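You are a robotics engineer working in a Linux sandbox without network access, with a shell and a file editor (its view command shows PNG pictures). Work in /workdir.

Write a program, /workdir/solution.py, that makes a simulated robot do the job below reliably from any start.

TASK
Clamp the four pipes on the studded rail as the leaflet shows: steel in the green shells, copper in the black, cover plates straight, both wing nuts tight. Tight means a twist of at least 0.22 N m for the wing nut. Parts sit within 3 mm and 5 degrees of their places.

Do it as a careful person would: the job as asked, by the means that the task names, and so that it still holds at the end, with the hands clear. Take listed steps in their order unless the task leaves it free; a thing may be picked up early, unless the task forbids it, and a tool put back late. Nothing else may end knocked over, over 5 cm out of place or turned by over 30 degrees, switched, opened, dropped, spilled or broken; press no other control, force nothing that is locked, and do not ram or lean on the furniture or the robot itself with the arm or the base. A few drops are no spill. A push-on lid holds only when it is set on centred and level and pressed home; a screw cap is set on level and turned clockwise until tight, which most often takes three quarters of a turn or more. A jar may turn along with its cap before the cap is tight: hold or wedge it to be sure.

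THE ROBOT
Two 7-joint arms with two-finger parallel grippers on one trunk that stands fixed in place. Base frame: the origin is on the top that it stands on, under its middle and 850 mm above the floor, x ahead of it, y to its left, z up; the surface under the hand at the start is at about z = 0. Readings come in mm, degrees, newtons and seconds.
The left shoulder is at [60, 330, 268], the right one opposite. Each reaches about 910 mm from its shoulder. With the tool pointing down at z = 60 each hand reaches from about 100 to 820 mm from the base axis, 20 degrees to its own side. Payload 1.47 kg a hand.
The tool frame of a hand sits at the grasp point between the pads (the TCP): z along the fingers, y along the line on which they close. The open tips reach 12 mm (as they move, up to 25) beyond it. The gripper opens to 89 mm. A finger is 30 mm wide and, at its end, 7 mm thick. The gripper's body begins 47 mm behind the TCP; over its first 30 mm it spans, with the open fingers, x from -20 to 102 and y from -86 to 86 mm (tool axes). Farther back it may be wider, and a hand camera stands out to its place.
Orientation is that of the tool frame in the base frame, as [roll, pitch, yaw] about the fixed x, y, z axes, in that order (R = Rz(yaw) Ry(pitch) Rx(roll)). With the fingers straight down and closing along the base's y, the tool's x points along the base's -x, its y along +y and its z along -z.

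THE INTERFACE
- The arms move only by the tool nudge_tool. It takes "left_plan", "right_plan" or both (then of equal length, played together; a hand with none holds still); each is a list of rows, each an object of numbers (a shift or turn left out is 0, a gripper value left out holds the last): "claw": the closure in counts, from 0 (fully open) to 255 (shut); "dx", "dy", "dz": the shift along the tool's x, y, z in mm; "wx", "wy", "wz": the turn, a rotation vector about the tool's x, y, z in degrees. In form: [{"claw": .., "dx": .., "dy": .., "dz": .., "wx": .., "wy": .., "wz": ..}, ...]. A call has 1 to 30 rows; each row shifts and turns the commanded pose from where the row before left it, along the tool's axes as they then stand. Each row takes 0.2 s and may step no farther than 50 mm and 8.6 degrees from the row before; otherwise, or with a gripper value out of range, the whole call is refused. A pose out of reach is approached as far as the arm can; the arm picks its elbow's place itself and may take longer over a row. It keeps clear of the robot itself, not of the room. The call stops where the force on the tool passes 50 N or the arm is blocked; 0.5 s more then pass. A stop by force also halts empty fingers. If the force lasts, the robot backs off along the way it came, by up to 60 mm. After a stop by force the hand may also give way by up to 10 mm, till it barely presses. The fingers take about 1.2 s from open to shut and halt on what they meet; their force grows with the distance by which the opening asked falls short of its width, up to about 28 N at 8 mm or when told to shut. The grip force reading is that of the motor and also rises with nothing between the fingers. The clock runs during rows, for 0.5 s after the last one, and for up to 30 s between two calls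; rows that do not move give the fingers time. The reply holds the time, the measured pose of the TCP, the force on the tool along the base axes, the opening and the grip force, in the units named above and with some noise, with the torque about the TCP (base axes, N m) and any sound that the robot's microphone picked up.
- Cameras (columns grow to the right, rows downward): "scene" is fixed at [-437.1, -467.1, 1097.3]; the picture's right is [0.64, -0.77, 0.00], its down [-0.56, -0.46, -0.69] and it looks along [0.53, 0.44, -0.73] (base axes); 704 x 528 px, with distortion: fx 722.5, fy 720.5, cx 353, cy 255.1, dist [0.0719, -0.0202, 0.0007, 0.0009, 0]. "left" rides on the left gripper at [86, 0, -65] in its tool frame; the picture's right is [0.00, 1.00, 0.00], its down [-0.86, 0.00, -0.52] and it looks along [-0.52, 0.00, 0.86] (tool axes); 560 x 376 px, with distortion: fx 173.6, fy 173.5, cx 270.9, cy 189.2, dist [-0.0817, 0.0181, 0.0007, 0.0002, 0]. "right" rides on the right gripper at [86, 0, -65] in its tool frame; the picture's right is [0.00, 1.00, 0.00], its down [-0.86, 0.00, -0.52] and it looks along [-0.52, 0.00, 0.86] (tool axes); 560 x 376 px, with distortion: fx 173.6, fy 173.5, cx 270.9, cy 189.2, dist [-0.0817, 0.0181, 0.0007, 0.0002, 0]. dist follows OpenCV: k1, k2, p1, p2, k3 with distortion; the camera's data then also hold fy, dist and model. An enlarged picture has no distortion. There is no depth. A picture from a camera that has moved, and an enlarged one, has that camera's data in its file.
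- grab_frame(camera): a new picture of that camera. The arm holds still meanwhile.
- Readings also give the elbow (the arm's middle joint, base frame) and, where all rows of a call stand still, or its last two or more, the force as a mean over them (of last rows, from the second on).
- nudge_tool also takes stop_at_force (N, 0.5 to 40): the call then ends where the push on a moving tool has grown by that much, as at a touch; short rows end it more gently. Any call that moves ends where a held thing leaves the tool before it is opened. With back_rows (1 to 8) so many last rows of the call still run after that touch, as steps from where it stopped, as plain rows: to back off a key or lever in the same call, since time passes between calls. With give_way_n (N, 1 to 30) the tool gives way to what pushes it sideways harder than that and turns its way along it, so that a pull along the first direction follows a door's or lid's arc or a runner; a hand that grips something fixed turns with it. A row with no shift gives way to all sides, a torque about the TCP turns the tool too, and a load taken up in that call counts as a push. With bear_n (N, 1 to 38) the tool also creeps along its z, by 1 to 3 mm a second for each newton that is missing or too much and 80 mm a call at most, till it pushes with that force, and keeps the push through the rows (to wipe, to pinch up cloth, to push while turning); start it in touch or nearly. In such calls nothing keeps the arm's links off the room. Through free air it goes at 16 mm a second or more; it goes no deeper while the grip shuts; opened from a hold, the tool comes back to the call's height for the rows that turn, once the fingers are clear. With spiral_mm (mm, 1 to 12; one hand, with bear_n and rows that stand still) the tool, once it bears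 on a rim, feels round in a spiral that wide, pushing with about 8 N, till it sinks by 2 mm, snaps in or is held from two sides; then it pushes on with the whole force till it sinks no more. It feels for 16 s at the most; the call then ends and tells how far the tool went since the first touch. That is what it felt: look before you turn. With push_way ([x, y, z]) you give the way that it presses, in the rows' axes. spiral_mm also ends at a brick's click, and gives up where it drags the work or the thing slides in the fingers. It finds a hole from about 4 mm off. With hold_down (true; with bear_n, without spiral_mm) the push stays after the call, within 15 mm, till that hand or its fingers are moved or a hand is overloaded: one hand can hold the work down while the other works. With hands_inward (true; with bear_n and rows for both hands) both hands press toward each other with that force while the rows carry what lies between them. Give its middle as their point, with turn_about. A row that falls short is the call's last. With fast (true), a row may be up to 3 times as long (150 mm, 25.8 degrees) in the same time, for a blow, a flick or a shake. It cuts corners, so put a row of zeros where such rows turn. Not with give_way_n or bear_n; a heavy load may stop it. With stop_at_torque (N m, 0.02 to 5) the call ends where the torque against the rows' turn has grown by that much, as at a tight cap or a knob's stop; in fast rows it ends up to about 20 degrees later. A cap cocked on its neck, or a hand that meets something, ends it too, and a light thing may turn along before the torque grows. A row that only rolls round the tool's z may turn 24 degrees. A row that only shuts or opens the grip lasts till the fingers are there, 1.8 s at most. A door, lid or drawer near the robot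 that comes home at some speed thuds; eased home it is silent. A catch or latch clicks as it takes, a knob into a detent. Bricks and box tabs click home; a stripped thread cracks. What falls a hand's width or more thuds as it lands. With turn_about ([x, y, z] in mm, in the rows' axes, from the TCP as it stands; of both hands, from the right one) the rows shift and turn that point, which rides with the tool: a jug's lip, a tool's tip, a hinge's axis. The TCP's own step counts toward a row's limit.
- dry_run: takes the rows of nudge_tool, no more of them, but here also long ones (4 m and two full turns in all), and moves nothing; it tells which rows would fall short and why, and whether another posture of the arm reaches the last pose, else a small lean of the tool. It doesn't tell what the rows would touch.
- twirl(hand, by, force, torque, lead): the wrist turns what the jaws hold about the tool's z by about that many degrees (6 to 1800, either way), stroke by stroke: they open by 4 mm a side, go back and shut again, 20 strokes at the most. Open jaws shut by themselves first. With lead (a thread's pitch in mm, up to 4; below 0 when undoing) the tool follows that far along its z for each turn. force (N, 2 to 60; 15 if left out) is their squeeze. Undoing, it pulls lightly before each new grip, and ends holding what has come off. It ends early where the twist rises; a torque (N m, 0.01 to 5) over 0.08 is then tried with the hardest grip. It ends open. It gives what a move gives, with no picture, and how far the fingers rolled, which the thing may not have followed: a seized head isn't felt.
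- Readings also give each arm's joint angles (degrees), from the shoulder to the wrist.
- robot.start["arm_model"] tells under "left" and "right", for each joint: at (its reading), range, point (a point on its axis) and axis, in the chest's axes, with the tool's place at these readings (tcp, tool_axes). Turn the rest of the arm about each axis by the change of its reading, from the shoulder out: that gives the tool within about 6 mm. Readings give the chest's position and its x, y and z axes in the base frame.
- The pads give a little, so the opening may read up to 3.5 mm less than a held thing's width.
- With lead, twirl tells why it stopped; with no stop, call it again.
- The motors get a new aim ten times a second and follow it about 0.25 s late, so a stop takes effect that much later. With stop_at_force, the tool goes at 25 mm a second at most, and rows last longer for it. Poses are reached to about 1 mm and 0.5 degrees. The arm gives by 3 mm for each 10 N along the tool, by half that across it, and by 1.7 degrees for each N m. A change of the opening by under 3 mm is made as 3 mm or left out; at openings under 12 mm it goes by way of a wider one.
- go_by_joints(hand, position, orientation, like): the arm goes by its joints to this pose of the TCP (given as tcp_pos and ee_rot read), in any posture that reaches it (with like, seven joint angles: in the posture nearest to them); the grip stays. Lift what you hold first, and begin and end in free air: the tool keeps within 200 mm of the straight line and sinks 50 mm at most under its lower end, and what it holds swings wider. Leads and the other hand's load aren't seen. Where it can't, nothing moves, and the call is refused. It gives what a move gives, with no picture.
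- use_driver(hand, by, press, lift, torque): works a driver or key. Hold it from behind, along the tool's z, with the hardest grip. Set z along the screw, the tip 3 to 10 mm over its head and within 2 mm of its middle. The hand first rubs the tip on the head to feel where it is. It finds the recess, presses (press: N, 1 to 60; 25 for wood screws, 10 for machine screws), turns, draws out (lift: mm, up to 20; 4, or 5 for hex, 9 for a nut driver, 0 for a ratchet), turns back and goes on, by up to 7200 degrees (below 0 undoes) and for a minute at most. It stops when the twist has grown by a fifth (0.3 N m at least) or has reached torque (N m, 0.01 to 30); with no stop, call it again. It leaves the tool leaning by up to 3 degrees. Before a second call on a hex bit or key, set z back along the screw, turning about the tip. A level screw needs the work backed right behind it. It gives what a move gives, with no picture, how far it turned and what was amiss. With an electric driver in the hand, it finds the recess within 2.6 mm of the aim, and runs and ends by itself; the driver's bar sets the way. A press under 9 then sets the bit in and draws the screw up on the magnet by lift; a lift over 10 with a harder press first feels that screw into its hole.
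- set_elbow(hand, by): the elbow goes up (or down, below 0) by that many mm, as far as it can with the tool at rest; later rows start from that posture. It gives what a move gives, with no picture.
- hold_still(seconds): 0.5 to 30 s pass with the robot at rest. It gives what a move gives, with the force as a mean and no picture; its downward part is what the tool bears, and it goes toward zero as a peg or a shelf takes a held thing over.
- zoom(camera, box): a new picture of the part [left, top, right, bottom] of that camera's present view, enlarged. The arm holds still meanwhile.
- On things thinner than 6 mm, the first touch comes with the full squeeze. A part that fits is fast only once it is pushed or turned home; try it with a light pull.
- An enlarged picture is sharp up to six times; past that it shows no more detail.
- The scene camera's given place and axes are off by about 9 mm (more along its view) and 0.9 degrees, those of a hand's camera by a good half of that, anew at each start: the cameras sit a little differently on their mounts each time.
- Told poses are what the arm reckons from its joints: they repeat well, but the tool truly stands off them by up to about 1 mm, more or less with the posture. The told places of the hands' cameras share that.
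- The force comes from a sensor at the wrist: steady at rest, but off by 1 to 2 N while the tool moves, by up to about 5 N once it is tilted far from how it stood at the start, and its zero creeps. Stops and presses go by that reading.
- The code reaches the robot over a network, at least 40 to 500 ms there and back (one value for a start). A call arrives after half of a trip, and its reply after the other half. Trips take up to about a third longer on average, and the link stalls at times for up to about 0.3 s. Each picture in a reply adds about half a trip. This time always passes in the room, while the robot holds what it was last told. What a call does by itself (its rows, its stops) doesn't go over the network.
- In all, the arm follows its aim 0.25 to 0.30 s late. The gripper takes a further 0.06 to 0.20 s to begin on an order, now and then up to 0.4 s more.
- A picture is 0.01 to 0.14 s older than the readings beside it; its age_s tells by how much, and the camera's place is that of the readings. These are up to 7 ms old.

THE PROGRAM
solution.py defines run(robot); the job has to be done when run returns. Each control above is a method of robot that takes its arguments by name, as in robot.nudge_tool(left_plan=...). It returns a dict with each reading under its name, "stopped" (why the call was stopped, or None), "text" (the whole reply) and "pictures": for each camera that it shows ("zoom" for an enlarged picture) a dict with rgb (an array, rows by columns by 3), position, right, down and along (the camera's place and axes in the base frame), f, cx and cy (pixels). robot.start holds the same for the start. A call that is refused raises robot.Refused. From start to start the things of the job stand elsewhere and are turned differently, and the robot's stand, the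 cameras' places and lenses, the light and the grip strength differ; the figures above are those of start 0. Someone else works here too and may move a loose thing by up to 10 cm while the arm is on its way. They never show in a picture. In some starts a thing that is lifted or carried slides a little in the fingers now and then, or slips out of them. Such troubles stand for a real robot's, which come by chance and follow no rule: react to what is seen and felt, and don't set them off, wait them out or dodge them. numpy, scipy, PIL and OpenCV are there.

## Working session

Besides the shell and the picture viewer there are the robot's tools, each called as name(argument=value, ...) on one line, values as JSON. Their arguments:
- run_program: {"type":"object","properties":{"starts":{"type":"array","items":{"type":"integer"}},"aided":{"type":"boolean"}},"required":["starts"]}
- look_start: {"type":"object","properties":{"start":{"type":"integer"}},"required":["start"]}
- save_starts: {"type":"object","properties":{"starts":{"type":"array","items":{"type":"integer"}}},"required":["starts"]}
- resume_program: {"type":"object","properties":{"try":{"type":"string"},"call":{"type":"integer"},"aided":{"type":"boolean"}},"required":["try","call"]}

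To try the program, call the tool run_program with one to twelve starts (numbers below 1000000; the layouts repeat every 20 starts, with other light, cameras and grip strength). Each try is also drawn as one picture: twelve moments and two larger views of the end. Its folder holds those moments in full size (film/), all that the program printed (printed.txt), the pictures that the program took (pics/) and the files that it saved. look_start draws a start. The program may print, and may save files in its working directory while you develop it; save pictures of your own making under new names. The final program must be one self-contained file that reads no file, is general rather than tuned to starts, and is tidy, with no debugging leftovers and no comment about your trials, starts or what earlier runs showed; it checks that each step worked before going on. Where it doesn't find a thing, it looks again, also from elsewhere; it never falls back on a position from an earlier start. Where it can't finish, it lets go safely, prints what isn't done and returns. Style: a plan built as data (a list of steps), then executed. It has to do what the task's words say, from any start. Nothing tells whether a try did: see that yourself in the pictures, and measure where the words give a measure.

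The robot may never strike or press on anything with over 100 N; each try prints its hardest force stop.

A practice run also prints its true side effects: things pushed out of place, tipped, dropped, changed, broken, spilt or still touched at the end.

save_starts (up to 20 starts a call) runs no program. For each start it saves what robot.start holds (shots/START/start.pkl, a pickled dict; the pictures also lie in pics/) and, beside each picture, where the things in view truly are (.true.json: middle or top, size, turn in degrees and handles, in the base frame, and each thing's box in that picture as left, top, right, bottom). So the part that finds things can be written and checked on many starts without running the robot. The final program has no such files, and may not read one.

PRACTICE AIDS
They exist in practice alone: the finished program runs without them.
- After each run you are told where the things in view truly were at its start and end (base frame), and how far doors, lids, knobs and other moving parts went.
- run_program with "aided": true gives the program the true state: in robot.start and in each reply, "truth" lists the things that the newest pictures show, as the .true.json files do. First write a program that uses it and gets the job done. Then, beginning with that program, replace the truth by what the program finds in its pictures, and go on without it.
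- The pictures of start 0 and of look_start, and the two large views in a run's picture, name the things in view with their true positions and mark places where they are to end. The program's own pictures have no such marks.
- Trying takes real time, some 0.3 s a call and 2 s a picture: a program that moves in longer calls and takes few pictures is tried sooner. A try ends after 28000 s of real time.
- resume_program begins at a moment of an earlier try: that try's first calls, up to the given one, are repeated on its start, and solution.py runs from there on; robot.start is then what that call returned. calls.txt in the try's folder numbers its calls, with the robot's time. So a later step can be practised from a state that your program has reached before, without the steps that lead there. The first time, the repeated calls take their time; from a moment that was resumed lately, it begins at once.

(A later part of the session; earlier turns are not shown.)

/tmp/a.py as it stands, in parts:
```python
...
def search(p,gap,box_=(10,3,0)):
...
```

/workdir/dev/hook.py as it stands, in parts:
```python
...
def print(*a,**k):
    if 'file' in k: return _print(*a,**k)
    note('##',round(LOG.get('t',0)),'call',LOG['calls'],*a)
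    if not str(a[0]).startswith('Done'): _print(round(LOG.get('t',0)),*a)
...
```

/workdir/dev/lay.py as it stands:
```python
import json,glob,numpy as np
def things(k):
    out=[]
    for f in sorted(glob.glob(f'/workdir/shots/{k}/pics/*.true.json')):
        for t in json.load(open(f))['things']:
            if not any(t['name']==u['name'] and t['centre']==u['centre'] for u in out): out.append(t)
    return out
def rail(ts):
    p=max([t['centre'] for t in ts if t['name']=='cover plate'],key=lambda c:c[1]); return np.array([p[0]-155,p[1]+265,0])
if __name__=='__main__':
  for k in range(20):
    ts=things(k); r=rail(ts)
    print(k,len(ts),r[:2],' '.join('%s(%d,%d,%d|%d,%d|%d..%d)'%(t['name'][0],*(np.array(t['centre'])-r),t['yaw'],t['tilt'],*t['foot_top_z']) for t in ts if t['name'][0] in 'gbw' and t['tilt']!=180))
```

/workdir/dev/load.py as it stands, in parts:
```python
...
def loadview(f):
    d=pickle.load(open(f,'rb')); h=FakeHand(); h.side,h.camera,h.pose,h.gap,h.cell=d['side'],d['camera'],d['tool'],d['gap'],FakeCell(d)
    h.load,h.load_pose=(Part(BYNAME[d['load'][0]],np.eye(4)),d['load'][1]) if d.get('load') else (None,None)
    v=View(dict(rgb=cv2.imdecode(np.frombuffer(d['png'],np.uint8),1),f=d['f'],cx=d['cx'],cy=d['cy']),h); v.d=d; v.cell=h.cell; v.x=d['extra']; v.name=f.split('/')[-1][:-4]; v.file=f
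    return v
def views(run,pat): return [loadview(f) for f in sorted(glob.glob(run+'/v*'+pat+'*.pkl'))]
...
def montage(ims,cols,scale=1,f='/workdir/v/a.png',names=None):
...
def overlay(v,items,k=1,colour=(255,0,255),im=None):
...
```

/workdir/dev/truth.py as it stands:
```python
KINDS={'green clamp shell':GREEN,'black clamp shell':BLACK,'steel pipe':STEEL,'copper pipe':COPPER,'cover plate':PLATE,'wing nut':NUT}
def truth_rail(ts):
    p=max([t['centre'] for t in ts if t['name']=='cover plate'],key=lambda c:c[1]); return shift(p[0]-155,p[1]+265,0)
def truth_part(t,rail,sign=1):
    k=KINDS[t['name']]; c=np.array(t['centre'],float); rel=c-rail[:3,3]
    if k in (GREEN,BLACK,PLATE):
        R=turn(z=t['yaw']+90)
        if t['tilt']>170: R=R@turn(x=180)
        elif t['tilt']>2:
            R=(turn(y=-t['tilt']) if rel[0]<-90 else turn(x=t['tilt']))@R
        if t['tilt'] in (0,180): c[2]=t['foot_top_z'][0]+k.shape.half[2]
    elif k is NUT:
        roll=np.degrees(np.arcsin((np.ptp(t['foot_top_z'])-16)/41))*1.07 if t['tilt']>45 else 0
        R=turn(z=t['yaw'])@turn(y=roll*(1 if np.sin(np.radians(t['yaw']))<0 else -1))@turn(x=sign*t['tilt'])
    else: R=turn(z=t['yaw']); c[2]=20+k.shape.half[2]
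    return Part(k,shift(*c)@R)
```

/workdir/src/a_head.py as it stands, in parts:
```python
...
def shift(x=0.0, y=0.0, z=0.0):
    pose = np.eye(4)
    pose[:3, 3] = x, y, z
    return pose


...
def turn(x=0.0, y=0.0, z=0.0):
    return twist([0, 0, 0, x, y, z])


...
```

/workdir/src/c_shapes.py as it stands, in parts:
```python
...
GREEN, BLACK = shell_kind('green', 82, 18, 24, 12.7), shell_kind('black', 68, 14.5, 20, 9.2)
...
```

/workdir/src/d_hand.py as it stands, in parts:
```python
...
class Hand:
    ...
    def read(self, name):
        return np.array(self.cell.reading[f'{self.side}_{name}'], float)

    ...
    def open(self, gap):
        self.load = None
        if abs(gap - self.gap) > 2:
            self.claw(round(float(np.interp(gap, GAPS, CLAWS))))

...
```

```bash
cd /workdir && cat > /tmp/v1.py <<'EOF'
exec(open('/workdir/dev/load.py').read())
a=views('/workdir/runs/040_start142','survey')
a=[v for v in a if v.d['call']>297][:4]
b=[loadview(glob.glob('/workdir/runs/040_start156/v%s_*'%n)[0]) for n in('029','082')]
ims=[v.rgb for v in a]+[overlay(v,[(BLACK.shape,v.cell.board@shift(80,-35,19.2)@turn(z=89))]) for v in b]
montage(ims,3,0.62,names=[v.name for v in a+b]); print(ims[0].shape)
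EOF
python3 /tmp/v1.py; grep -h "identify.*examine" runs/03[78]_*/log.txt runs/040_*/log.txt | python3 -c "
import sys,re,numpy as np,collections
D=collections.defaultdict(list)
for l in sys.stdin:
    k=re.search(r'examine-.-(\w+)',l).group(1); q=float(re.search(r' q (\S+)',l).group(1)); m=re.search(r'err \[([^]]*)\]',l)
    if m: D[k,np.linalg.norm(np.array(m.group(1).split(),float))<7].append(q)
for k in sorted(D): v=np.sort(D[k]); print(k,len(v),(v[:14] if k[1] else v[-10:]).round(2))
"
```

```text
(375, 560, 3)
('black', np.False_) 77 [0.24 0.32 0.32 0.33 0.33 0.33 0.37 0.38 0.38 0.42]
('black', np.True_) 126 [0.14 0.19 0.21 0.28 0.29 0.34 0.38 0.39 0.41 0.43 0.43 0.43 0.44 0.45]
('copper', np.False_) 70 [0.02 0.02 0.02 0.02 0.02 0.02 0.02 0.02 0.02 0.04]
('copper', np.True_) 62 [0.21 0.21 0.22 0.22 0.23 0.23 0.23 0.23 0.23 0.23 0.24 0.24 0.24 0.24]
('cover', np.False_) 289 [0.26 0.26 0.26 0.26 0.26 0.27 0.27 0.28 0.32 0.37]
('cover', np.True_) 67 [0.25 0.33 0.39 0.49 0.5  0.51 0.53 0.54 0.54 0.55 0.55 0.55 0.56 0.56]
('green', np.False_) 9 [-0.12  0.07  0.09  0.34  0.37  0.47  0.48  0.52  0.52]
('green', np.True_) 118 [0.29 0.3  0.44 0.45 0.46 0.49 0.51 0.52 0.55 0.6  0.6  0.61 0.62 0.62]
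('steel', np.True_) 56 [0.22 0.23 0.24 0.24 0.25 0.25 0.26 0.26 0.27 0.27 0.27 0.27 0.27 0.27]
('wing', np.False_) 698 [0.22 0.22 0.22 0.23 0.24 0.24 0.26 0.27 0.3  0.32]
('wing', np.True_) 68 [0.17 0.22 0.24 0.27 0.29 0.3  0.31 0.31 0.32 0.33 0.33 0.33 0.34 0.34]
```

View /workdir/v/a.png

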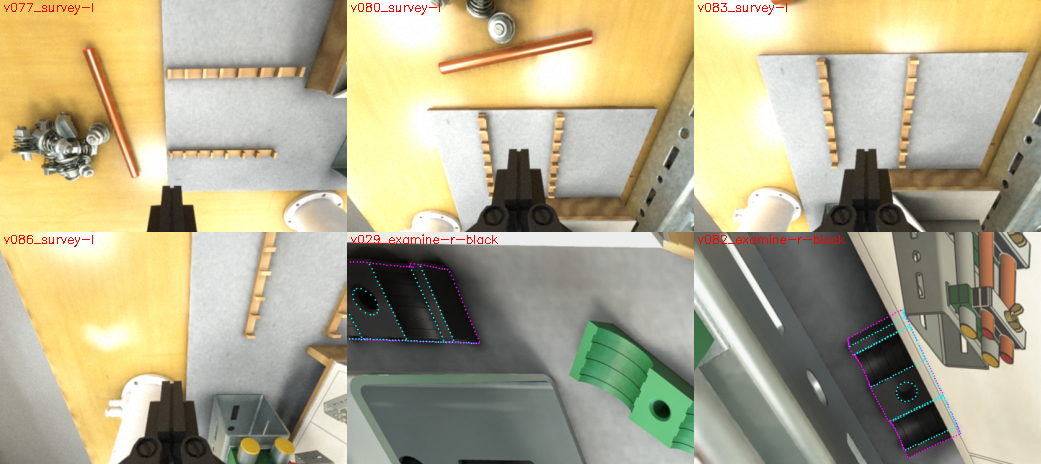

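```bash
cd /workdir; wc -l src/*.py; cat src/a_head.py src/c_shapes.py
```

```text
    95 src/a_head.py
   122 src/b_arm.py
   275 src/c_shapes.py
   290 src/d_hand.py
   161 src/e1_view.py
   152 src/e2_fit.py
   173 src/e3_find.py
   151 src/e4_setup.py
   268 src/f_choose.py
   253 src/g_handle.py
   112 src/h_job.py
  2052 total
"""Clamps four pipes on the studded rail, in the order of the leaflet.

The hand cameras find every part by fitting its shape to the picture. Each grip and
each path is checked against a model of the bench before the arm moves, and each
placed part is measured before the next one is fetched. The job itself is PLAN, at
the end of the file. Lengths are in mm, angles in degrees, poses 4 x 4 matrices.
"""
import contextlib
import heapq
import itertools
from dataclasses import dataclass, field

import cv2
import numpy as np
from scipy.spatial.transform import Rotation


class Trouble(Exception):
    """A step did not go as it should."""


class Misfit(Trouble):
    """A part does not go on where the rail was last found."""


class Impasse(Trouble):
    """No part is known that could be taken for a step."""


class Refusal(Trouble):
    """The robot declined a call, and nothing moved."""


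# ---------------------------------------------------------------- poses

def shift(x=0.0, y=0.0, z=0.0):
    pose = np.eye(4)
    pose[:3, 3] = x, y, z
    return pose


def twist(six):
    """The pose given by a shift and a rotation vector."""
    pose = shift(*six[:3])
    pose[:3, :3] = cv2.Rodrigues(np.radians(np.array(six[3:], float)))[0]
    return pose


def turn(x=0.0, y=0.0, z=0.0):
    return twist([0, 0, 0, x, y, z])


def untwist(pose):
    return np.r_[pose[:3, 3], Rotation.from_matrix(pose[:3, :3]).as_rotvec(degrees=True)]


def inverse(pose):
    back = np.eye(4)
    back[:3, :3] = pose[:3, :3].T
    back[:3, 3] = -pose[:3, 3] @ pose[:3, :3]
    return back


def apply(pose, points):
    """Points carried by a pose, or by each of a stack of poses."""
    moved = np.asarray(points, float) @ np.swapaxes(pose[..., :3, :3], -1, -2)
    return moved + (pose[..., None, :3, 3] if pose.ndim > 2 else pose[:3, 3])


def apart(a, b):
    """The distance and the angle between two poses."""
    six = untwist(inverse(a) @ b)
    return np.linalg.norm(six[:3]), np.linalg.norm(six[3:])


def angle(a, b):
    return np.degrees(np.arccos(np.clip(np.dot(unit(a), unit(b)), -1, 1)))


def unit(vectors):
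    vectors = np.asarray(vectors, float)
    return vectors / (np.linalg.norm(vectors, axis=-1, keepdims=True) + 1e-12)


def aligning(a, b):
    """The smallest turn that takes direction a to direction b."""
    return turn(*unit(np.cross(a, b)) * angle(a, b))


UP = np.array([0.0, 0.0, 1.0])
DOWN = turn(y=180)      # the tool pointing down, its camera toward -x
CAMERA = shift(86, 0, -65) @ turn(y=-31.24) @ turn(z=90)      # the hand camera in the tool's frame, as built
HOVER, LIFT = 65.0, 45.0        # how far the tool stands off before it takes a part, and how far it lifts it



# ---------------------------------------------------------------- shapes

def arc(x, y, radius, first=0, last=360, count=25):
    angles = np.radians(np.linspace(first, last, count))[:count - (last - first == 360)]
    return list(np.c_[x + radius * np.cos(angles), y + radius * np.sin(angles)])


def rectangle(x0, y0, x1, y1):
    return [(x0, y0), (x1, y0), (x1, y1), (x0, y1)]


class Prism:
    """An outline drawn out along its frame's z, from low to high."""
    CELL = 0.25

    def __init__(self, outline, low, high, frame=np.eye(4)):
        outline = np.array(outline, float)
        if cv2.contourArea(outline.astype(np.float32), True) < 0:
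            outline = outline[::-1]
        self.outline, self.low, self.high, self.frame = outline, low, high, frame
        self.rings = [apply(frame, np.c_[outline, np.full(len(outline), z)]) for z in (low, high)]
        self.origin = outline.min(0) - 1
        self.mask = np.zeros(((np.ptp(outline, axis=0) + 2) / self.CELL).astype(int)[::-1], np.uint8)
        cv2.fillPoly(self.mask, [np.round((outline - self.origin) / self.CELL).astype(np.int32)], 1)

    def holds(self, points):
        local = apply(inverse(self.frame), points.reshape(-1, 3))
        cell = np.clip((local[:, :2] - self.origin) / self.CELL + 0.5, 0, np.array(self.mask.shape[::-1]) - 1).astype(int)
        within = (self.mask[cell[:, 1], cell[:, 0]] > 0) & (local[:, 2] > self.low) & (local[:, 2] < self.high)
        return within.reshape(points.shape[:-1])

    def edges(self):
        """Each edge as its ends, the normals of the two faces that meet there, and whether it is sharp."""
        (lower, upper), axis = self.rings, self.frame[:3, 2]
        sides = unit(np.cross(np.roll(lower, -1, 0) - lower, axis))
        for i, side in enumerate(sides):
            following = (i + 1) % len(sides)
            yield lower[i], lower[following], side, -axis, True
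            yield upper[i], upper[following], side, axis, True
            yield lower[i], upper[i], side, sides[i - 1], angle(side, sides[i - 1]) > 50


class Shape:
    """Prisms put together, and further edges on them."""

    def __init__(self, prisms, edges=(), spacing=1.5):
        self.prisms, self.spacing = prisms, spacing
        samples = []
        for a, b, first, second, sharp in [edge for prism in prisms for edge in prism.edges()] + list(edges):
            count = max(1, round(np.linalg.norm(b - a) / spacing))
            samples += [np.r_[a + (b - a) * (i + 0.5) / count, unit(b - a), first, second, sharp] for i in range(count)]
        samples = np.array(samples, float)
        samples = samples[~self.holds(samples[:, :3] + 0.5 * unit(samples[:, 6:9] + samples[:, 9:12]))]
        self.points, self.ways, self.first, self.second = np.split(samples[:, :12], 4, 1)
        self.sharp = samples[:, 12] > 0
        self.corners = np.vstack([ring for prism in prisms for ring in prism.rings] or [self.points])
        self.half = np.abs(self.corners).max(0)
        scatter = np.random.default_rng(0).uniform(-self.half, self.half, (300, 3))
        self.filling = scatter[self.holds(scatter)]

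    def holds(self, points):
        return np.any([np.zeros(points.shape[:-1], bool)] + [prism.holds(points) for prism in self.prisms], 0)


def mark(outline, z, facing, closed=True):
    """The edges of an outline on a level face that looks up (1) or down (-1)."""
    line = np.array([(x, y, z) for x, y in outline + outline[:closed]], float)
    return [(a, b, facing * UP, facing * UP, True) for a, b in zip(line, line[1:])]


def bore(radius, half_depth, middle=0.0):
    """The two mouths of a hole along z."""
    return [edge for side in (1, -1) for edge in mark(arc(0, 0, radius, count=17), middle + side * half_depth, side)]


UPRIGHT = turn(x=90)    # the frame of an outline in x and z


def shell_shape(length, height, groove_x, groove_radius):
    top = height / 2
    rim = np.degrees(np.arcsin(0.5 / groove_radius))
    grooves = [p for x in (groove_x, -groove_x) for p in arc(x, top + 0.5, groove_radius, -rim, rim - 180, 13)]
    outline = [(-length / 2, top), (-length / 2, -top), (length / 2, -top), (length / 2, top)] + grooves
    return Shape([Prism(outline, -15, 15, UPRIGHT)], bore(5.2, top))


def nut_shape():
    wing = np.array([(7.3, 1.3), (12, 2.6), (19.5, 10.3), (20.4, 12.8), (19.8, 17.5), (18.5, 20), (16, 20.9),
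                     (12.2, 20), (11, 18.8), (7.3, 10.5)]) - (0, 10.45)
    return Shape([Prism(arc(0, 0, 8), -10.45, 0.05)] + [Prism(wing * (side, 1), -1.9, 1.9, UPRIGHT) for side in (1, -1)],
                 bore(4.1, 5.25, -5.2), spacing=1.0)


# ---------------------------------------------------------------- parts and the ways to hold them

@dataclass(eq=False)
class Grip:
    pose: np.ndarray        # the tool in the part's frame
    width: float
    cost: float
    final: bool             # whether the part may be mounted in this grip
    up: np.ndarray = None   # for a grip that suits only one way of lying, the part's upward direction then


def list_grips(shape, axis, width, headings, offsets, depths, final=True, middle=0.0, risk=0.0):
    """The grips that close along one of the shape's axes, without meeting anything wider."""
    closing = np.eye(3)[axis]
    others = np.delete(np.arange(3), axis)
    grid = middle * closing[None]
    for other in others:
        steps = np.arange(-shape.half[other] + 0.25, shape.half[other], 0.5 if shape.half[other] < 25 else 1.0)
        grid = (grid[:, None] + np.outer(steps, np.eye(3)[other])).reshape(-1, 3)
    faces = [grid[shape.holds(grid + side * closing * (width / 2 - 0.3))] for side in (1, -1)]
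    wider = grid[shape.holds(grid + closing * (width / 2 + 1)) | shape.holds(grid - closing * (width / 2 + 1))]
    for heading, offset, depth in itertools.product(headings, offsets, depths):
        along = twist([0, 0, 0, *closing * heading])[:3, :3] @ -np.eye(3)[others[1]]
        across = np.cross(closing, along)
        under = [face[np.abs(face @ across - offset) < 15] for face in faces]
        if min(map(len, under)) == 0:
            continue
        tip = max((face @ along).min() for face in under) + depth
        held = min((face[face @ along < tip] for face in under), key=len)
        if ((np.abs(wider @ across - offset) < 17) & (wider @ along < tip + 1)).any() or tip - (grid @ along).min() > 55:
            continue
        bite = np.minimum(tip - held @ along, 16 - np.abs(held @ across - offset))
        cost = 8 / min(bite.max(), 7.5) + 4 / (np.ptp(held @ across) + 4) + np.linalg.norm(held.mean(0)) / 20 + abs(offset) / 20
        cost += 0.3 * max(9 - bite.max(), 0) * final
        for side in (1, -1):
            pose = shift(*middle * closing + offset * across + (tip - finger_reach(width)) * along)
            pose[:3, :3] = np.transpose([side * across, side * closing, along])
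            yield Grip(pose, width, cost + risk + 0.4 * (width > 50) + (width > 75), final)


@dataclass(eq=False)
class Kind:
    name: str
    colour: str
    shape: Shape
    grips: list
    rests: list             # the turns in which it can lie
    twins: list             # the turns that leave it as it was
    count: int = 2
    homes: tuple = ()       # where the board has places for it
    cap_tint: tuple = ()    # for a pipe, the weights of red, green and blue that bring out its caps
    solids: list = None
    overreach: float = 0.0  # how far the fingers may reach below it, so that it is let go that much above its seat
    grain: float = 2.0      # the mesh of the coarse search
    trials: int = 5         # how many of its best matches are fitted closely
    least: float = 0.3      # the least quality of a true fit

    def __post_init__(self):
        half = self.shape.half
        self.yaw_step = 180 / np.ceil(0.9 * half[0] / self.grain)
        self.solids = self.solids or [box(-half, half)]
        radius = max(half.min(), 6.0)
        spans = np.maximum(half - radius, 0)
        places = [np.linspace(-span, span, int(np.ceil(1.5 * span / radius)) + 1) for span in spans]
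        self.balls = np.array([(*centre, radius * 1.2) for centre in itertools.product(*places)])


ALL_ROUND, HALF_TURN = range(0, 360, 15), [np.eye(4), turn(z=180)]


def shell_kind(colour, *sizes):
    shape = shell_shape(*sizes)
    grips = [grip for axis in range(3) for grip in list_grips(
        shape, axis, 2 * shape.half[axis], ALL_ROUND, (0, 10, -10, 22, -22), (5.2, 6.6, 9, 12, 17))]
    return Kind(colour + ' shell', colour, shape, grips, [np.eye(4), turn(x=180), turn(x=90), turn(y=90)], HALF_TURN, 4)


def shows_cap(grip):
    """Whether the camera sees a pipe's near end before the fingers go in."""
    eye = grip.pose @ shift(z=-HOVER) @ CAMERA
    return angle(eye[:3, 2], (110 * np.sign(grip.pose[0, 0]), 0, 0) - eye[:3, 3]) < 43


def pipe_kind(metal, diameter, slots, cap_tint):
    radius = diameter / 2
    shape = Shape([Prism(arc(0, 0, radius), -110, 110, turn(y=90))], spacing=2.5)
    grips = list(filter(shows_cap, list_grips(shape, 1, diameter, (0, 15, -15, 30, -30), (0, 15, -15, 30, -30), (8, 10))))
    half = np.array([110, radius * 0.95, radius * 0.35])
    return Kind(metal + ' pipe', metal, shape, grips, [np.eye(4)], HALF_TURN, homes=[(55, y, 20 + radius) for y in slots],
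                cap_tint=cap_tint, solids=[box(-half, half, turn(x=roll)) for roll in range(0, 180, 45)], least=0.2)


def plate_kind():
    shape = Shape([Prism(rectangle(-33, -15, 33, 15), -2.5, 2.5)], bore(4.5, 2.5))
    headings = [face + lean for face in (0, 180) for lean in (0, 10, -10, 20, -20)]
    grips = [grip for axis in (0, 1) for grip in list_grips(shape, axis, 2 * shape.half[axis], headings, (0, 10, -10), (3.7, 4.6, 9))]
    return Kind('cover plate', 'steel', shape, grips, [np.eye(4)], HALF_TURN + [turn(x=180), turn(y=180)],
                homes=[(155, -265, 23), (155, -330, 23)], overreach=5, least=0.4)


def wing_end_grips(shape):
    """Grips on the ends of a lying nut's wings, so deep that they also catch a wing that has sunk to the ground."""
    leans = (0, 23, 0.0), (0, 15, 0.2), (0, 7, 0.4), (15, 6, 1.0), (30, 2, 1.0), (45, 0, 1.0), (60, -2, 1.3)
    for tilt, twin, side, camera, (lean, beyond, cost) in itertools.product((90, 120), HALF_TURN, (0, 180), (90, -90), leans):
        nut = turn(x=tilt) @ twin
        ground = shift(0, apply(nut, (0, 0, 4))[1], apply(nut, shape.corners)[:, 2].min() + 0.7)
        corner = turn(z=side) @ shift(y=beyond) @ turn(x=-lean) @ shift(0, -15.5, finger_reach(40.8))
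        yield Grip(inverse(nut) @ ground @ corner @ turn(z=camera) @ DOWN, 40.8, cost, False, nut[2, :3])


def nut_kind():
    shape = nut_shape()
    grips = [*list_grips(shape, 1, 3.8, (0,), (0,), (9,)), *wing_end_grips(shape),
             *list_grips(shape, 1, 3.8, range(-60, 61, 15), (0, 10, -10), (6, 9), final=False),
             *list_grips(shape, 0, 40.8, ALL_ROUND, (0, 7, -7, 10, -10, 13, -13), (4.5, 6, 7.5), final=False, risk=3),
             *list_grips(shape, 2, 10.5, ALL_ROUND, (0, 8, -8, 12, -12), (3, 4.6), final=False, middle=-5.2),
             *list_grips(shape, 2, 20.9, ALL_ROUND, (0, 6, -6), (6, 8, 12), final=False, risk=4)]
    rests = [np.eye(4), turn(x=120)] + [turn(y=roll) @ turn(x=90) for roll in (0, 17, -17)]
    return Kind('wing nut', 'brass', shape, grips, rests, HALF_TURN, grain=1.2, trials=8,
                solids=[box((-8, -8, -10.5), (8, 8, 0)), box((-20.4, -2, -7), (20.4, 2, 10.5))])


GREEN, BLACK = shell_kind('green', 82, 18, 24, 12.7), shell_kind('black', 68, 14.5, 20, 9.2)
STEEL, COPPER = pipe_kind('steel', 25, (245, 301), (1.5, 0.5, -2)), pipe_kind('copper', 18, (354, 404), (2, -4, 2))
PLATE, NUT = plate_kind(), nut_kind()


@dataclass(eq=False)
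class Part:
    kind: Kind
    pose: np.ndarray
    placed: bool = False
    shunned: list = field(default_factory=list)     # the grips that have failed on it

    def solids(self):
        return moved(self.pose, self.kind.solids)


# ---------------------------------------------------------------- the fixture, seen from the middle of the rail's foot

STUD_Y, STUD_TIP, BOARD_TOP, SEAT = 62.5, 196.0, 12.0, 116.0
TABLE = box((-1000, -2000, -100), (2000, 2000, 0))
BOARD = box((-105, -425, 0), (285, 417, BOARD_TOP))
BOARD_SHAPE = Shape([Prism(rectangle(-105, -425, 285, 417), 0, BOARD_TOP)], spacing=6)
BLOCKS = [box((130, y - 12, 0), (180, y + 12, 21)) for y in (-265, -330)]
SUPPORTS = [BOARD, *BLOCKS, box((-27, 232, 0), (137, 414, 20))]
SPOTS = [(x, y, BOARD_TOP) for x, y in ((190, -340), (-20, -330), (-30, -150), (-110, 20), (72, 0), (55, 325), (-130, 200), (70, -500))]


def rail_shape():
    """The rail's top, with its middle at the height of the seats."""
    studs = [Prism(arc(0, y, 4), 0, STUD_TIP - SEAT) for y in (-STUD_Y, STUD_Y)]
    plates = [Prism(rectangle(-42, y - 20, 42, y + 20), -3, 0) for y in (-STUD_Y, STUD_Y)]
    marks = mark(arc(0, 0, 9.5), -3, 1)
    for side in (1, -1):
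        marks += mark([(-7, 40 * side), (-7, 27 * side), (7, 27 * side), (7, 40 * side)], -3, 1, closed=False)
        marks += mark([(-40, 100 * side), (40, 100 * side)], -3, 1, closed=False)
    return Shape(studs + plates, marks)


def finger_shape(gap):
    """The outer edges of the fingers' ends as the hand's camera sees them, in the tool's frame."""
    x, y, z = np.eye(3)
    edges = [((16, 6.63, -5), (16, 6.63, -28), x, y), ((16, 2.5, -3.35), (16, 6, -3.35), x, z),
             ((10, 0.4, -1.15), (-10, 0.4, -1.15), -y, z), ((-16.15, 0.4, -5), (-16.15, 0.4, -23), -y, -x),
             ((5.1, 13.5, -11), (5.1, 13.5, -28), x, y), ((5.1, 9.5, -9.5), (5.1, 12.5, -9.5), x, z)]
    tip = np.array([0.75, gap / 2, finger_reach(gap)])
    return Shape([], [((tip + a) * side, (tip + b) * side, first * side, second * side, False)
                      for a, b, first, second in edges for side in ((1, 1, 1), (1, -1, 1))], spacing=0.6)


RAIL = rail_shape()
RAIL_SOLIDS = [box((-50, -100, 0), (50, 100, SEAT)), *[box((-4, y - 4, SEAT), (4, y + 4, STUD_TIP)) for y in (-STUD_Y, STUD_Y)],
               *[box((-30, y - 20, SEAT), (30, y + 20, 121)) for y in (-STUD_Y, STUD_Y)]]
FLAT_FIXTURE = [BOARD, *BLOCKS, *[box((x - 12, 222, 0), (x + 12, 424, 40)) for x in (-15, 125)]]
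TALL_FIXTURE = [
    *[box((95, y - 7, 0), (285, y + 7, 66)) for y in (-196, 196)], box((95, -210, 62), (285, 210, 74)),
    box((0, -212, -14), (302, 212, 1), shift(96, 0, 73) @ turn(y=-60)), box((170, -140, 62), (275, 140, 280)),
    box((314, -900, 0), (450, 900, 101)), box((-150, -900, 0), (450, -525, 70)), box((-150, -900, 0), (450, -640, 260)),
    box((-150, 490, 0), (450, 900, 80)), box((50, 540, 0), (450, 900, 260)), box((450, -1500, 0), (600, 1500, 1500))]
UNSEEN = [box((150, -900, 0), (900, 900, 210)), box((440, -900, 0), (900, 900, 335))]      # kept clear of until the board is found
```

```bash
cd /workdir; cat src/d_hand.py
```

```text
# ---------------------------------------------------------------- arms

GAPS, CLAWS = [0, 4, 7.9, 18.8, 30, 37, 54.1, 71.9, 88.8], [255, 245, 230, 200, 170, 150, 100, 50, 0]
WIDE_OPEN = GAPS[-1]
JOINT_WEIGHTS = np.array([1.0, 1.0, 0.8, 0.8, 0.6, 0.6, 0.35])
USUAL_POSTURE = np.array([0.0, -20.0, 0.0, 120.0, 0.0, 80.0, 0.0])
SCATTER = np.random.default_rng(0).normal(0, 1, (32, 7))
PARKED = np.array([56.0, -36.0, -50.0, 98.0, -27.0, 105.0, 0.0])
SELF_MARGIN = 26.0      # nearer to itself than this, the robot swerves or stalls
FIXED_BY_HABIT = np.array([0.2, 0.4, 0.4, 0.2, 0.5, 0.3, 0.0])


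def between(a, b, count):
    """Poses on the straight way from a to b, without a itself."""
    six = untwist(inverse(a) @ b)
    return [a @ twist(six * (i + 1) / count) for i in range(count)]


def row(way=(0, 0, 0), spin=(0, 0, 0)):
    return dict(zip(('dx', 'dy', 'dz', 'wx', 'wy', 'wz'), map(float, (*way, *spin))))


class Cell:
    """The robot and what it knows of the bench."""

    def __init__(self, robot):
        self.robot, self.reading = robot, robot.start
        self.random = np.random.default_rng(0)
        self.board, self.rail, self.parts = None, None, []
        self.last_seen = {}     # for a kind, where one of its parts went missing
        self.eyes = {}          # for a spot on the bench, from where it was last looked at
        self.hands = [Hand(self, side) for side in ('right', 'left')]

    def call(self, control, **arguments):
        try:
            reply = getattr(self.robot, control)(**arguments)
        except self.robot.Refused as refusal:
            raise Refusal(f'{control} was refused: {refusal}') from refusal
        if 'left_tcp_pos' in reply:
            self.reading = reply
        return reply

    def count(self, kind):
        return sum(part.kind is kind for part in self.parts)

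    def lose(self, part):
        self.parts.remove(part)
        self.last_seen[part.kind] = np.r_[part.pose[:2, 3], BOARD_TOP]

    def screens(self, without=None):
        """What may hide a part: the tall things on the bench, and the parts that are not carried."""
        if self.board is None:
            return ROBOT_FEET + UNSEEN
        absent = [without] + [hand.load for hand in self.hands]
        return (ROBOT_FEET + moved(self.board, TALL_FIXTURE) + moved(self.rail, RAIL_SOLIDS)
                + [solid for part in self.parts if part not in absent for solid in part.solids()])

    def solids(self, without=None):
        """All that stands on the bench."""
        return [TABLE] + ([] if self.board is None else moved(self.board, FLAT_FIXTURE)) + self.screens(without)

    def robot_solids(self):
        """The mast and the arms up to their wrists, roughly."""
        balls = [np.c_[hand.chain.balls(hand.joints[None])[0][0], hand.chain.ball_radius][:-5] for hand in self.hands]
        return [(shift(*ball[:3]), np.full(3, 0.85 * ball[3])) for ball in np.vstack([*balls, MAST_BALLS])]

    def ground(self, points):
        """The height of what lies under each point."""
        local = apply(inverse(self.board), points)[..., :2]
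        return np.max([(pose[2, 3] + half[2]) * (np.abs(local - pose[:2, 3]) < half[:2] - 2).all(-1) for pose, half in SUPPORTS], 0)


class Hand:
    """An arm with its gripper."""

    def __init__(self, cell, side):
        self.cell, self.side = cell, side
        start = cell.robot.start
        self.chain = Chain(start['arm_model'][side], shift(*start['chest position']), side == 'left')
        self.aim, self.camera = self.pose, CAMERA
        self.bias = np.eye(4)       # how this arm finds the rail, compared with the right one
        self.load, self.load_pose = None, None      # the part in the fingers, and its pose in the tool's frame
        self.load_origin, self.load_seen = None, None       # where it was taken, and how the camera last showed it held

    def read(self, name):
        return np.array(self.cell.reading[f'{self.side}_{name}'], float)

    @property
    def pose(self):
        pose = shift(*self.read('tcp_pos'))
        pose[:3, :3] = Rotation.from_euler('xyz', self.read('ee_rot'), degrees=True).as_matrix()
        return pose

    @property
    def joints(self):
        return self.read('joint angles')

    @property
    def gap(self):
        return float(self.read('finger_gap'))

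    @property
    def other(self):
        return next(hand for hand in self.cell.hands if hand is not self)

    def body(self):
        """The gripper and its load as balls in the tool's frame."""
        balls = gripper_balls(self.gap)
        if self.load:
            carried = self.load.kind.balls
            balls = np.vstack([balls, np.c_[apply(self.load_pose, carried[:, :3]), carried[:, 3]]])
        return balls

    def balls(self, joints, body):
        """The arm and a body on its tool, for each posture, as centres and radii."""
        arm, tools = self.chain.balls(joints)
        return np.concatenate([arm, apply(tools, body[:, :3])], 1), np.r_[self.chain.ball_radius, body[:, 3]]

    def room(self, joints, body, other_joints=PARKED, without=None):
        """For each posture, how much room the arm has from the bench, and from the mast, the other arm and itself."""
        centres, radii = self.balls(joints, body)
        its_centres, its_radii = self.other.balls(other_joints[None], self.other.body())
        link = np.r_[self.chain.ball_link, np.full(len(body), 7)]
        moving, far, near = link > 1, link > 4, link < 3
        robot = np.min([distance_between_balls(centres, radii, its_centres[0], its_radii),
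                        distance_between_balls(centres[:, moving], radii[moving], MAST_BALLS[:, :3], MAST_BALLS[:, 3]),
                        distance_between_balls(centres[:, far], radii[far], centres[:, near], radii[near])], 0)
        bench = (distance_to_boxes(centres[:, moving], self.cell.solids(without)) - radii[moving]).min(1)
        return bench, robot - SELF_MARGIN

    def postures(self, poses, body, margin=0.0, like=PARKED, without=None):
        """Costs and postures at the first pose from which the tool can go on through the others, best first."""
        seeds = np.vstack([like, self.joints, self.joints + 30 * SCATTER[:10], USUAL_POSTURE + 45 * SCATTER])
        first, able = self.chain.solve(poses[0], seeds)
        first = joints = first[able & (self.chain.slack(first) > 8)]
        worst = np.full(len(first), 50.0)
        for pose in poses:
            if not len(first):
                return []
            following, able = self.chain.solve(pose, joints)
            bench, robot = self.room(following, body, without=without)
            ease = np.minimum(robot - margin / 2, 2 * self.chain.slack(following) - 16)
            able &= (np.abs(following - joints).max(1) < 60) & (ease > 0) & (bench > margin)
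            first, joints, worst = first[able], following[able], np.minimum(worst, ease)[able]
        cost = (np.linalg.norm((first - self.joints) * JOINT_WEIGHTS, axis=1) / 2 + 3000 / (worst + 8)
                + np.linalg.norm((first - USUAL_POSTURE) * FIXED_BY_HABIT, axis=1))
        found = []
        for i in np.argsort(cost):
            if all(np.abs(first[i] - joints).max() > 12 for _, joints in found):
                found.append((cost[i], first[i]))
        return found

    def route(self, goal, margin):
        """Postures that lead to the goal along free, straight ways in the joints; None if none is found."""
        body, nodes, known = self.body(), [self.joints, goal], {}
        ends = np.minimum(np.min(self.room(np.array(nodes), body, self.other.joints), 0) - 1, margin)
        end_points = self.chain.balls(np.array(nodes))[1][:, :3, 3]

        def free(joints):
            away = np.linalg.norm(self.chain.balls(joints)[1][:, None, :3, 3] - end_points, axis=2)
            return np.min(self.room(joints, body, self.other.joints), 0) > np.minimum((ends + 0.15 * away).min(1), margin)

        def way_is_free(i, j):
            if (i, j) not in known:
                count = int(np.abs((nodes[i] - nodes[j]) * JOINT_WEIGHTS).max() / 1.5) + 3
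                known[i, j] = known[j, i] = free(np.linspace(nodes[i], nodes[j], count)).all()
            return known[i, j]

        for spread in (None, 0, 50, 80, 120, 200):
            if spread is not None:
                extra = self.way_points(nodes[0], goal, spread)
                nodes += list(extra[free(extra)]) if len(extra) else []
            lengths = np.linalg.norm((np.array(nodes)[:, None] - np.array(nodes)) * JOINT_WEIGHTS, axis=2) + 15
            queue, reached = [(0.0, 0.0, [0])], set()
            while queue:
                _, length, path = heapq.heappop(queue)
                if path[-1] in reached or (len(path) > 1 and not way_is_free(*path[-2:])):
                    continue
                if path[-1] == 1:
                    return [nodes[i] for i in path]
                reached.add(path[-1])
                for i in set(range(len(nodes))) - reached:
                    total = length + lengths[path[-1], i]
                    heapq.heappush(queue, (total + lengths[i, 1] * (i != 1), total, path + [i]))
        return None

    def way_points(self, start, goal, spread):
        """Postures between two others, with the tool raised, and scattered by so many mm."""
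        found, random = [], self.cell.random
        for share, rise in itertools.product((0, 0, 0.33, 0.67, 1, 1), (20, 70, 160, 280)):
            seed = start + share * (goal - start) + random.normal(0, spread / 8, 7)
            joints, able = self.chain.solve(shift(*random.normal(0, spread, 2), rise) @ self.chain.tool(seed), [seed], 10)
            found += list(joints[able & (self.chain.slack(joints) > 8)])
        return np.unique(found, axis=0)

    def travel(self, poses, like=PARKED):
        """Goes through free air to the first pose, in a posture that suits the others too."""
        self.other.park()
        self.go_to([joints for _, joints in self.postures(poses, gripper_balls(self.gap), like=like)[:4]])

    def park(self):
        if np.abs(self.joints - PARKED).max() > 10:
            self.go_to([PARKED])

    def go_to(self, postures):
        """Takes up the first of these postures to which there is a free way."""
        for margin, joints in itertools.product((18.0, 6.0), postures):
            if way := self.route(joints, margin):
                for start, end in zip(way, way[1:]):
                    self.swing(start, end)
                return
        raise Trouble(f'the {self.side} arm finds no free way')

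    def swing(self, start, end):
        """Goes straight in the joints, in stages that keep the tool near its own straight line and that the robot accepts."""
        points, goal = self.chain.balls(np.linspace(start, end, 9))[1][:, :3, 3], self.chain.tool(end)
        bulge = np.linalg.norm(points - np.linspace(points[0], points[-1], 9), axis=1).max()
        if bulge < 120 and points[:, 2].min() > points[[0, -1], 2].min() - 30:
            with contextlib.suppress(Refusal):
                angles = Rotation.from_matrix(goal[:3, :3]).as_euler('xyz', degrees=True)
                return self.arrive(self.move('go_by_joints', hand=self.side, position=goal[:3, 3].tolist(),
                                             orientation=angles.tolist(), like=end.tolist()), goal)
        if np.abs(end - start).max() < 20:
            return self.glide(goal)
        self.swing(start, (start + end) / 2)
        self.swing((start + end) / 2, end)

    def move(self, control, **arguments):
        """Makes a move, tells why it stopped, if it did, and minds that the load is still held."""
        gap = self.gap
        stopped = self.cell.call(control, **arguments)['stopped']
        self.aim = self.pose
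        if part := self.load:
            part.pose = self.pose @ self.load_pose
            if 'left the tool' in str(stopped) or self.gap < max(gap - 6, gap / 2):
                self.load = None
                self.cell.lose(part)
                raise Trouble(f'the {part.kind.name} slipped out of the fingers')
        return stopped

    def arrive(self, stopped, goal):
        distance, degrees = apart(goal, self.pose)
        if stopped or distance > 4 or degrees > 3:
            raise Trouble(f'the {self.side} arm did not get there: {stopped or "it fell short"}')
        self.aim = goal

    def nudge(self, rows, **options):
        return self.move('nudge_tool', **{f'{self.side}_plan': rows}, **options)

    def rows(self, goal, step):
        distance, degrees = apart(self.aim, goal)
        poses = [self.aim] + between(self.aim, goal, int(np.clip(max(distance / step, degrees / 7), 0, 29)) + 1)
        return [row(*np.split(untwist(inverse(a) @ b), 2)) for a, b in zip(poses, poses[1:])]

    def glide(self, goal, step=25.0):
        """Goes straight to a pose."""
        self.arrive(self.nudge(self.rows(goal, step)), goal)

    def approach(self, goal):
        """Goes straight to a pose that is near to things, ready to stop at a touch."""
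        self.arrive(self.nudge(self.rows(goal, 5), stop_at_force=7), goal)

    def retreat(self, goal):
        """Goes straight toward a pose in free air, as far as the arm can."""
        self.nudge(self.rows(goal, 20))

    def feel(self, goal, force=4.0, step=4.0):
        """Goes slowly toward a pose, and tells whether a touch ended the way."""
        touched = bool(self.nudge(self.rows(goal, step), stop_at_force=force))
        if not touched:
            self.aim = goal
        return touched

    def press(self, force, rows, way=-UP, **options):
        """Bears down, or another way, through these rows."""
        return self.nudge(rows, bear_n=force, push_way=(way @ self.aim[:3, :3]).tolist(), **options)

    def claw(self, closure):
        aim = self.aim
        if not self.nudge([{'claw': closure}]):
            self.aim = aim

    def open(self, gap):
        self.load = None
        if abs(gap - self.gap) > 2:
            self.claw(round(float(np.interp(gap, GAPS, CLAWS))))

    def shut(self):
        self.claw(255)
```

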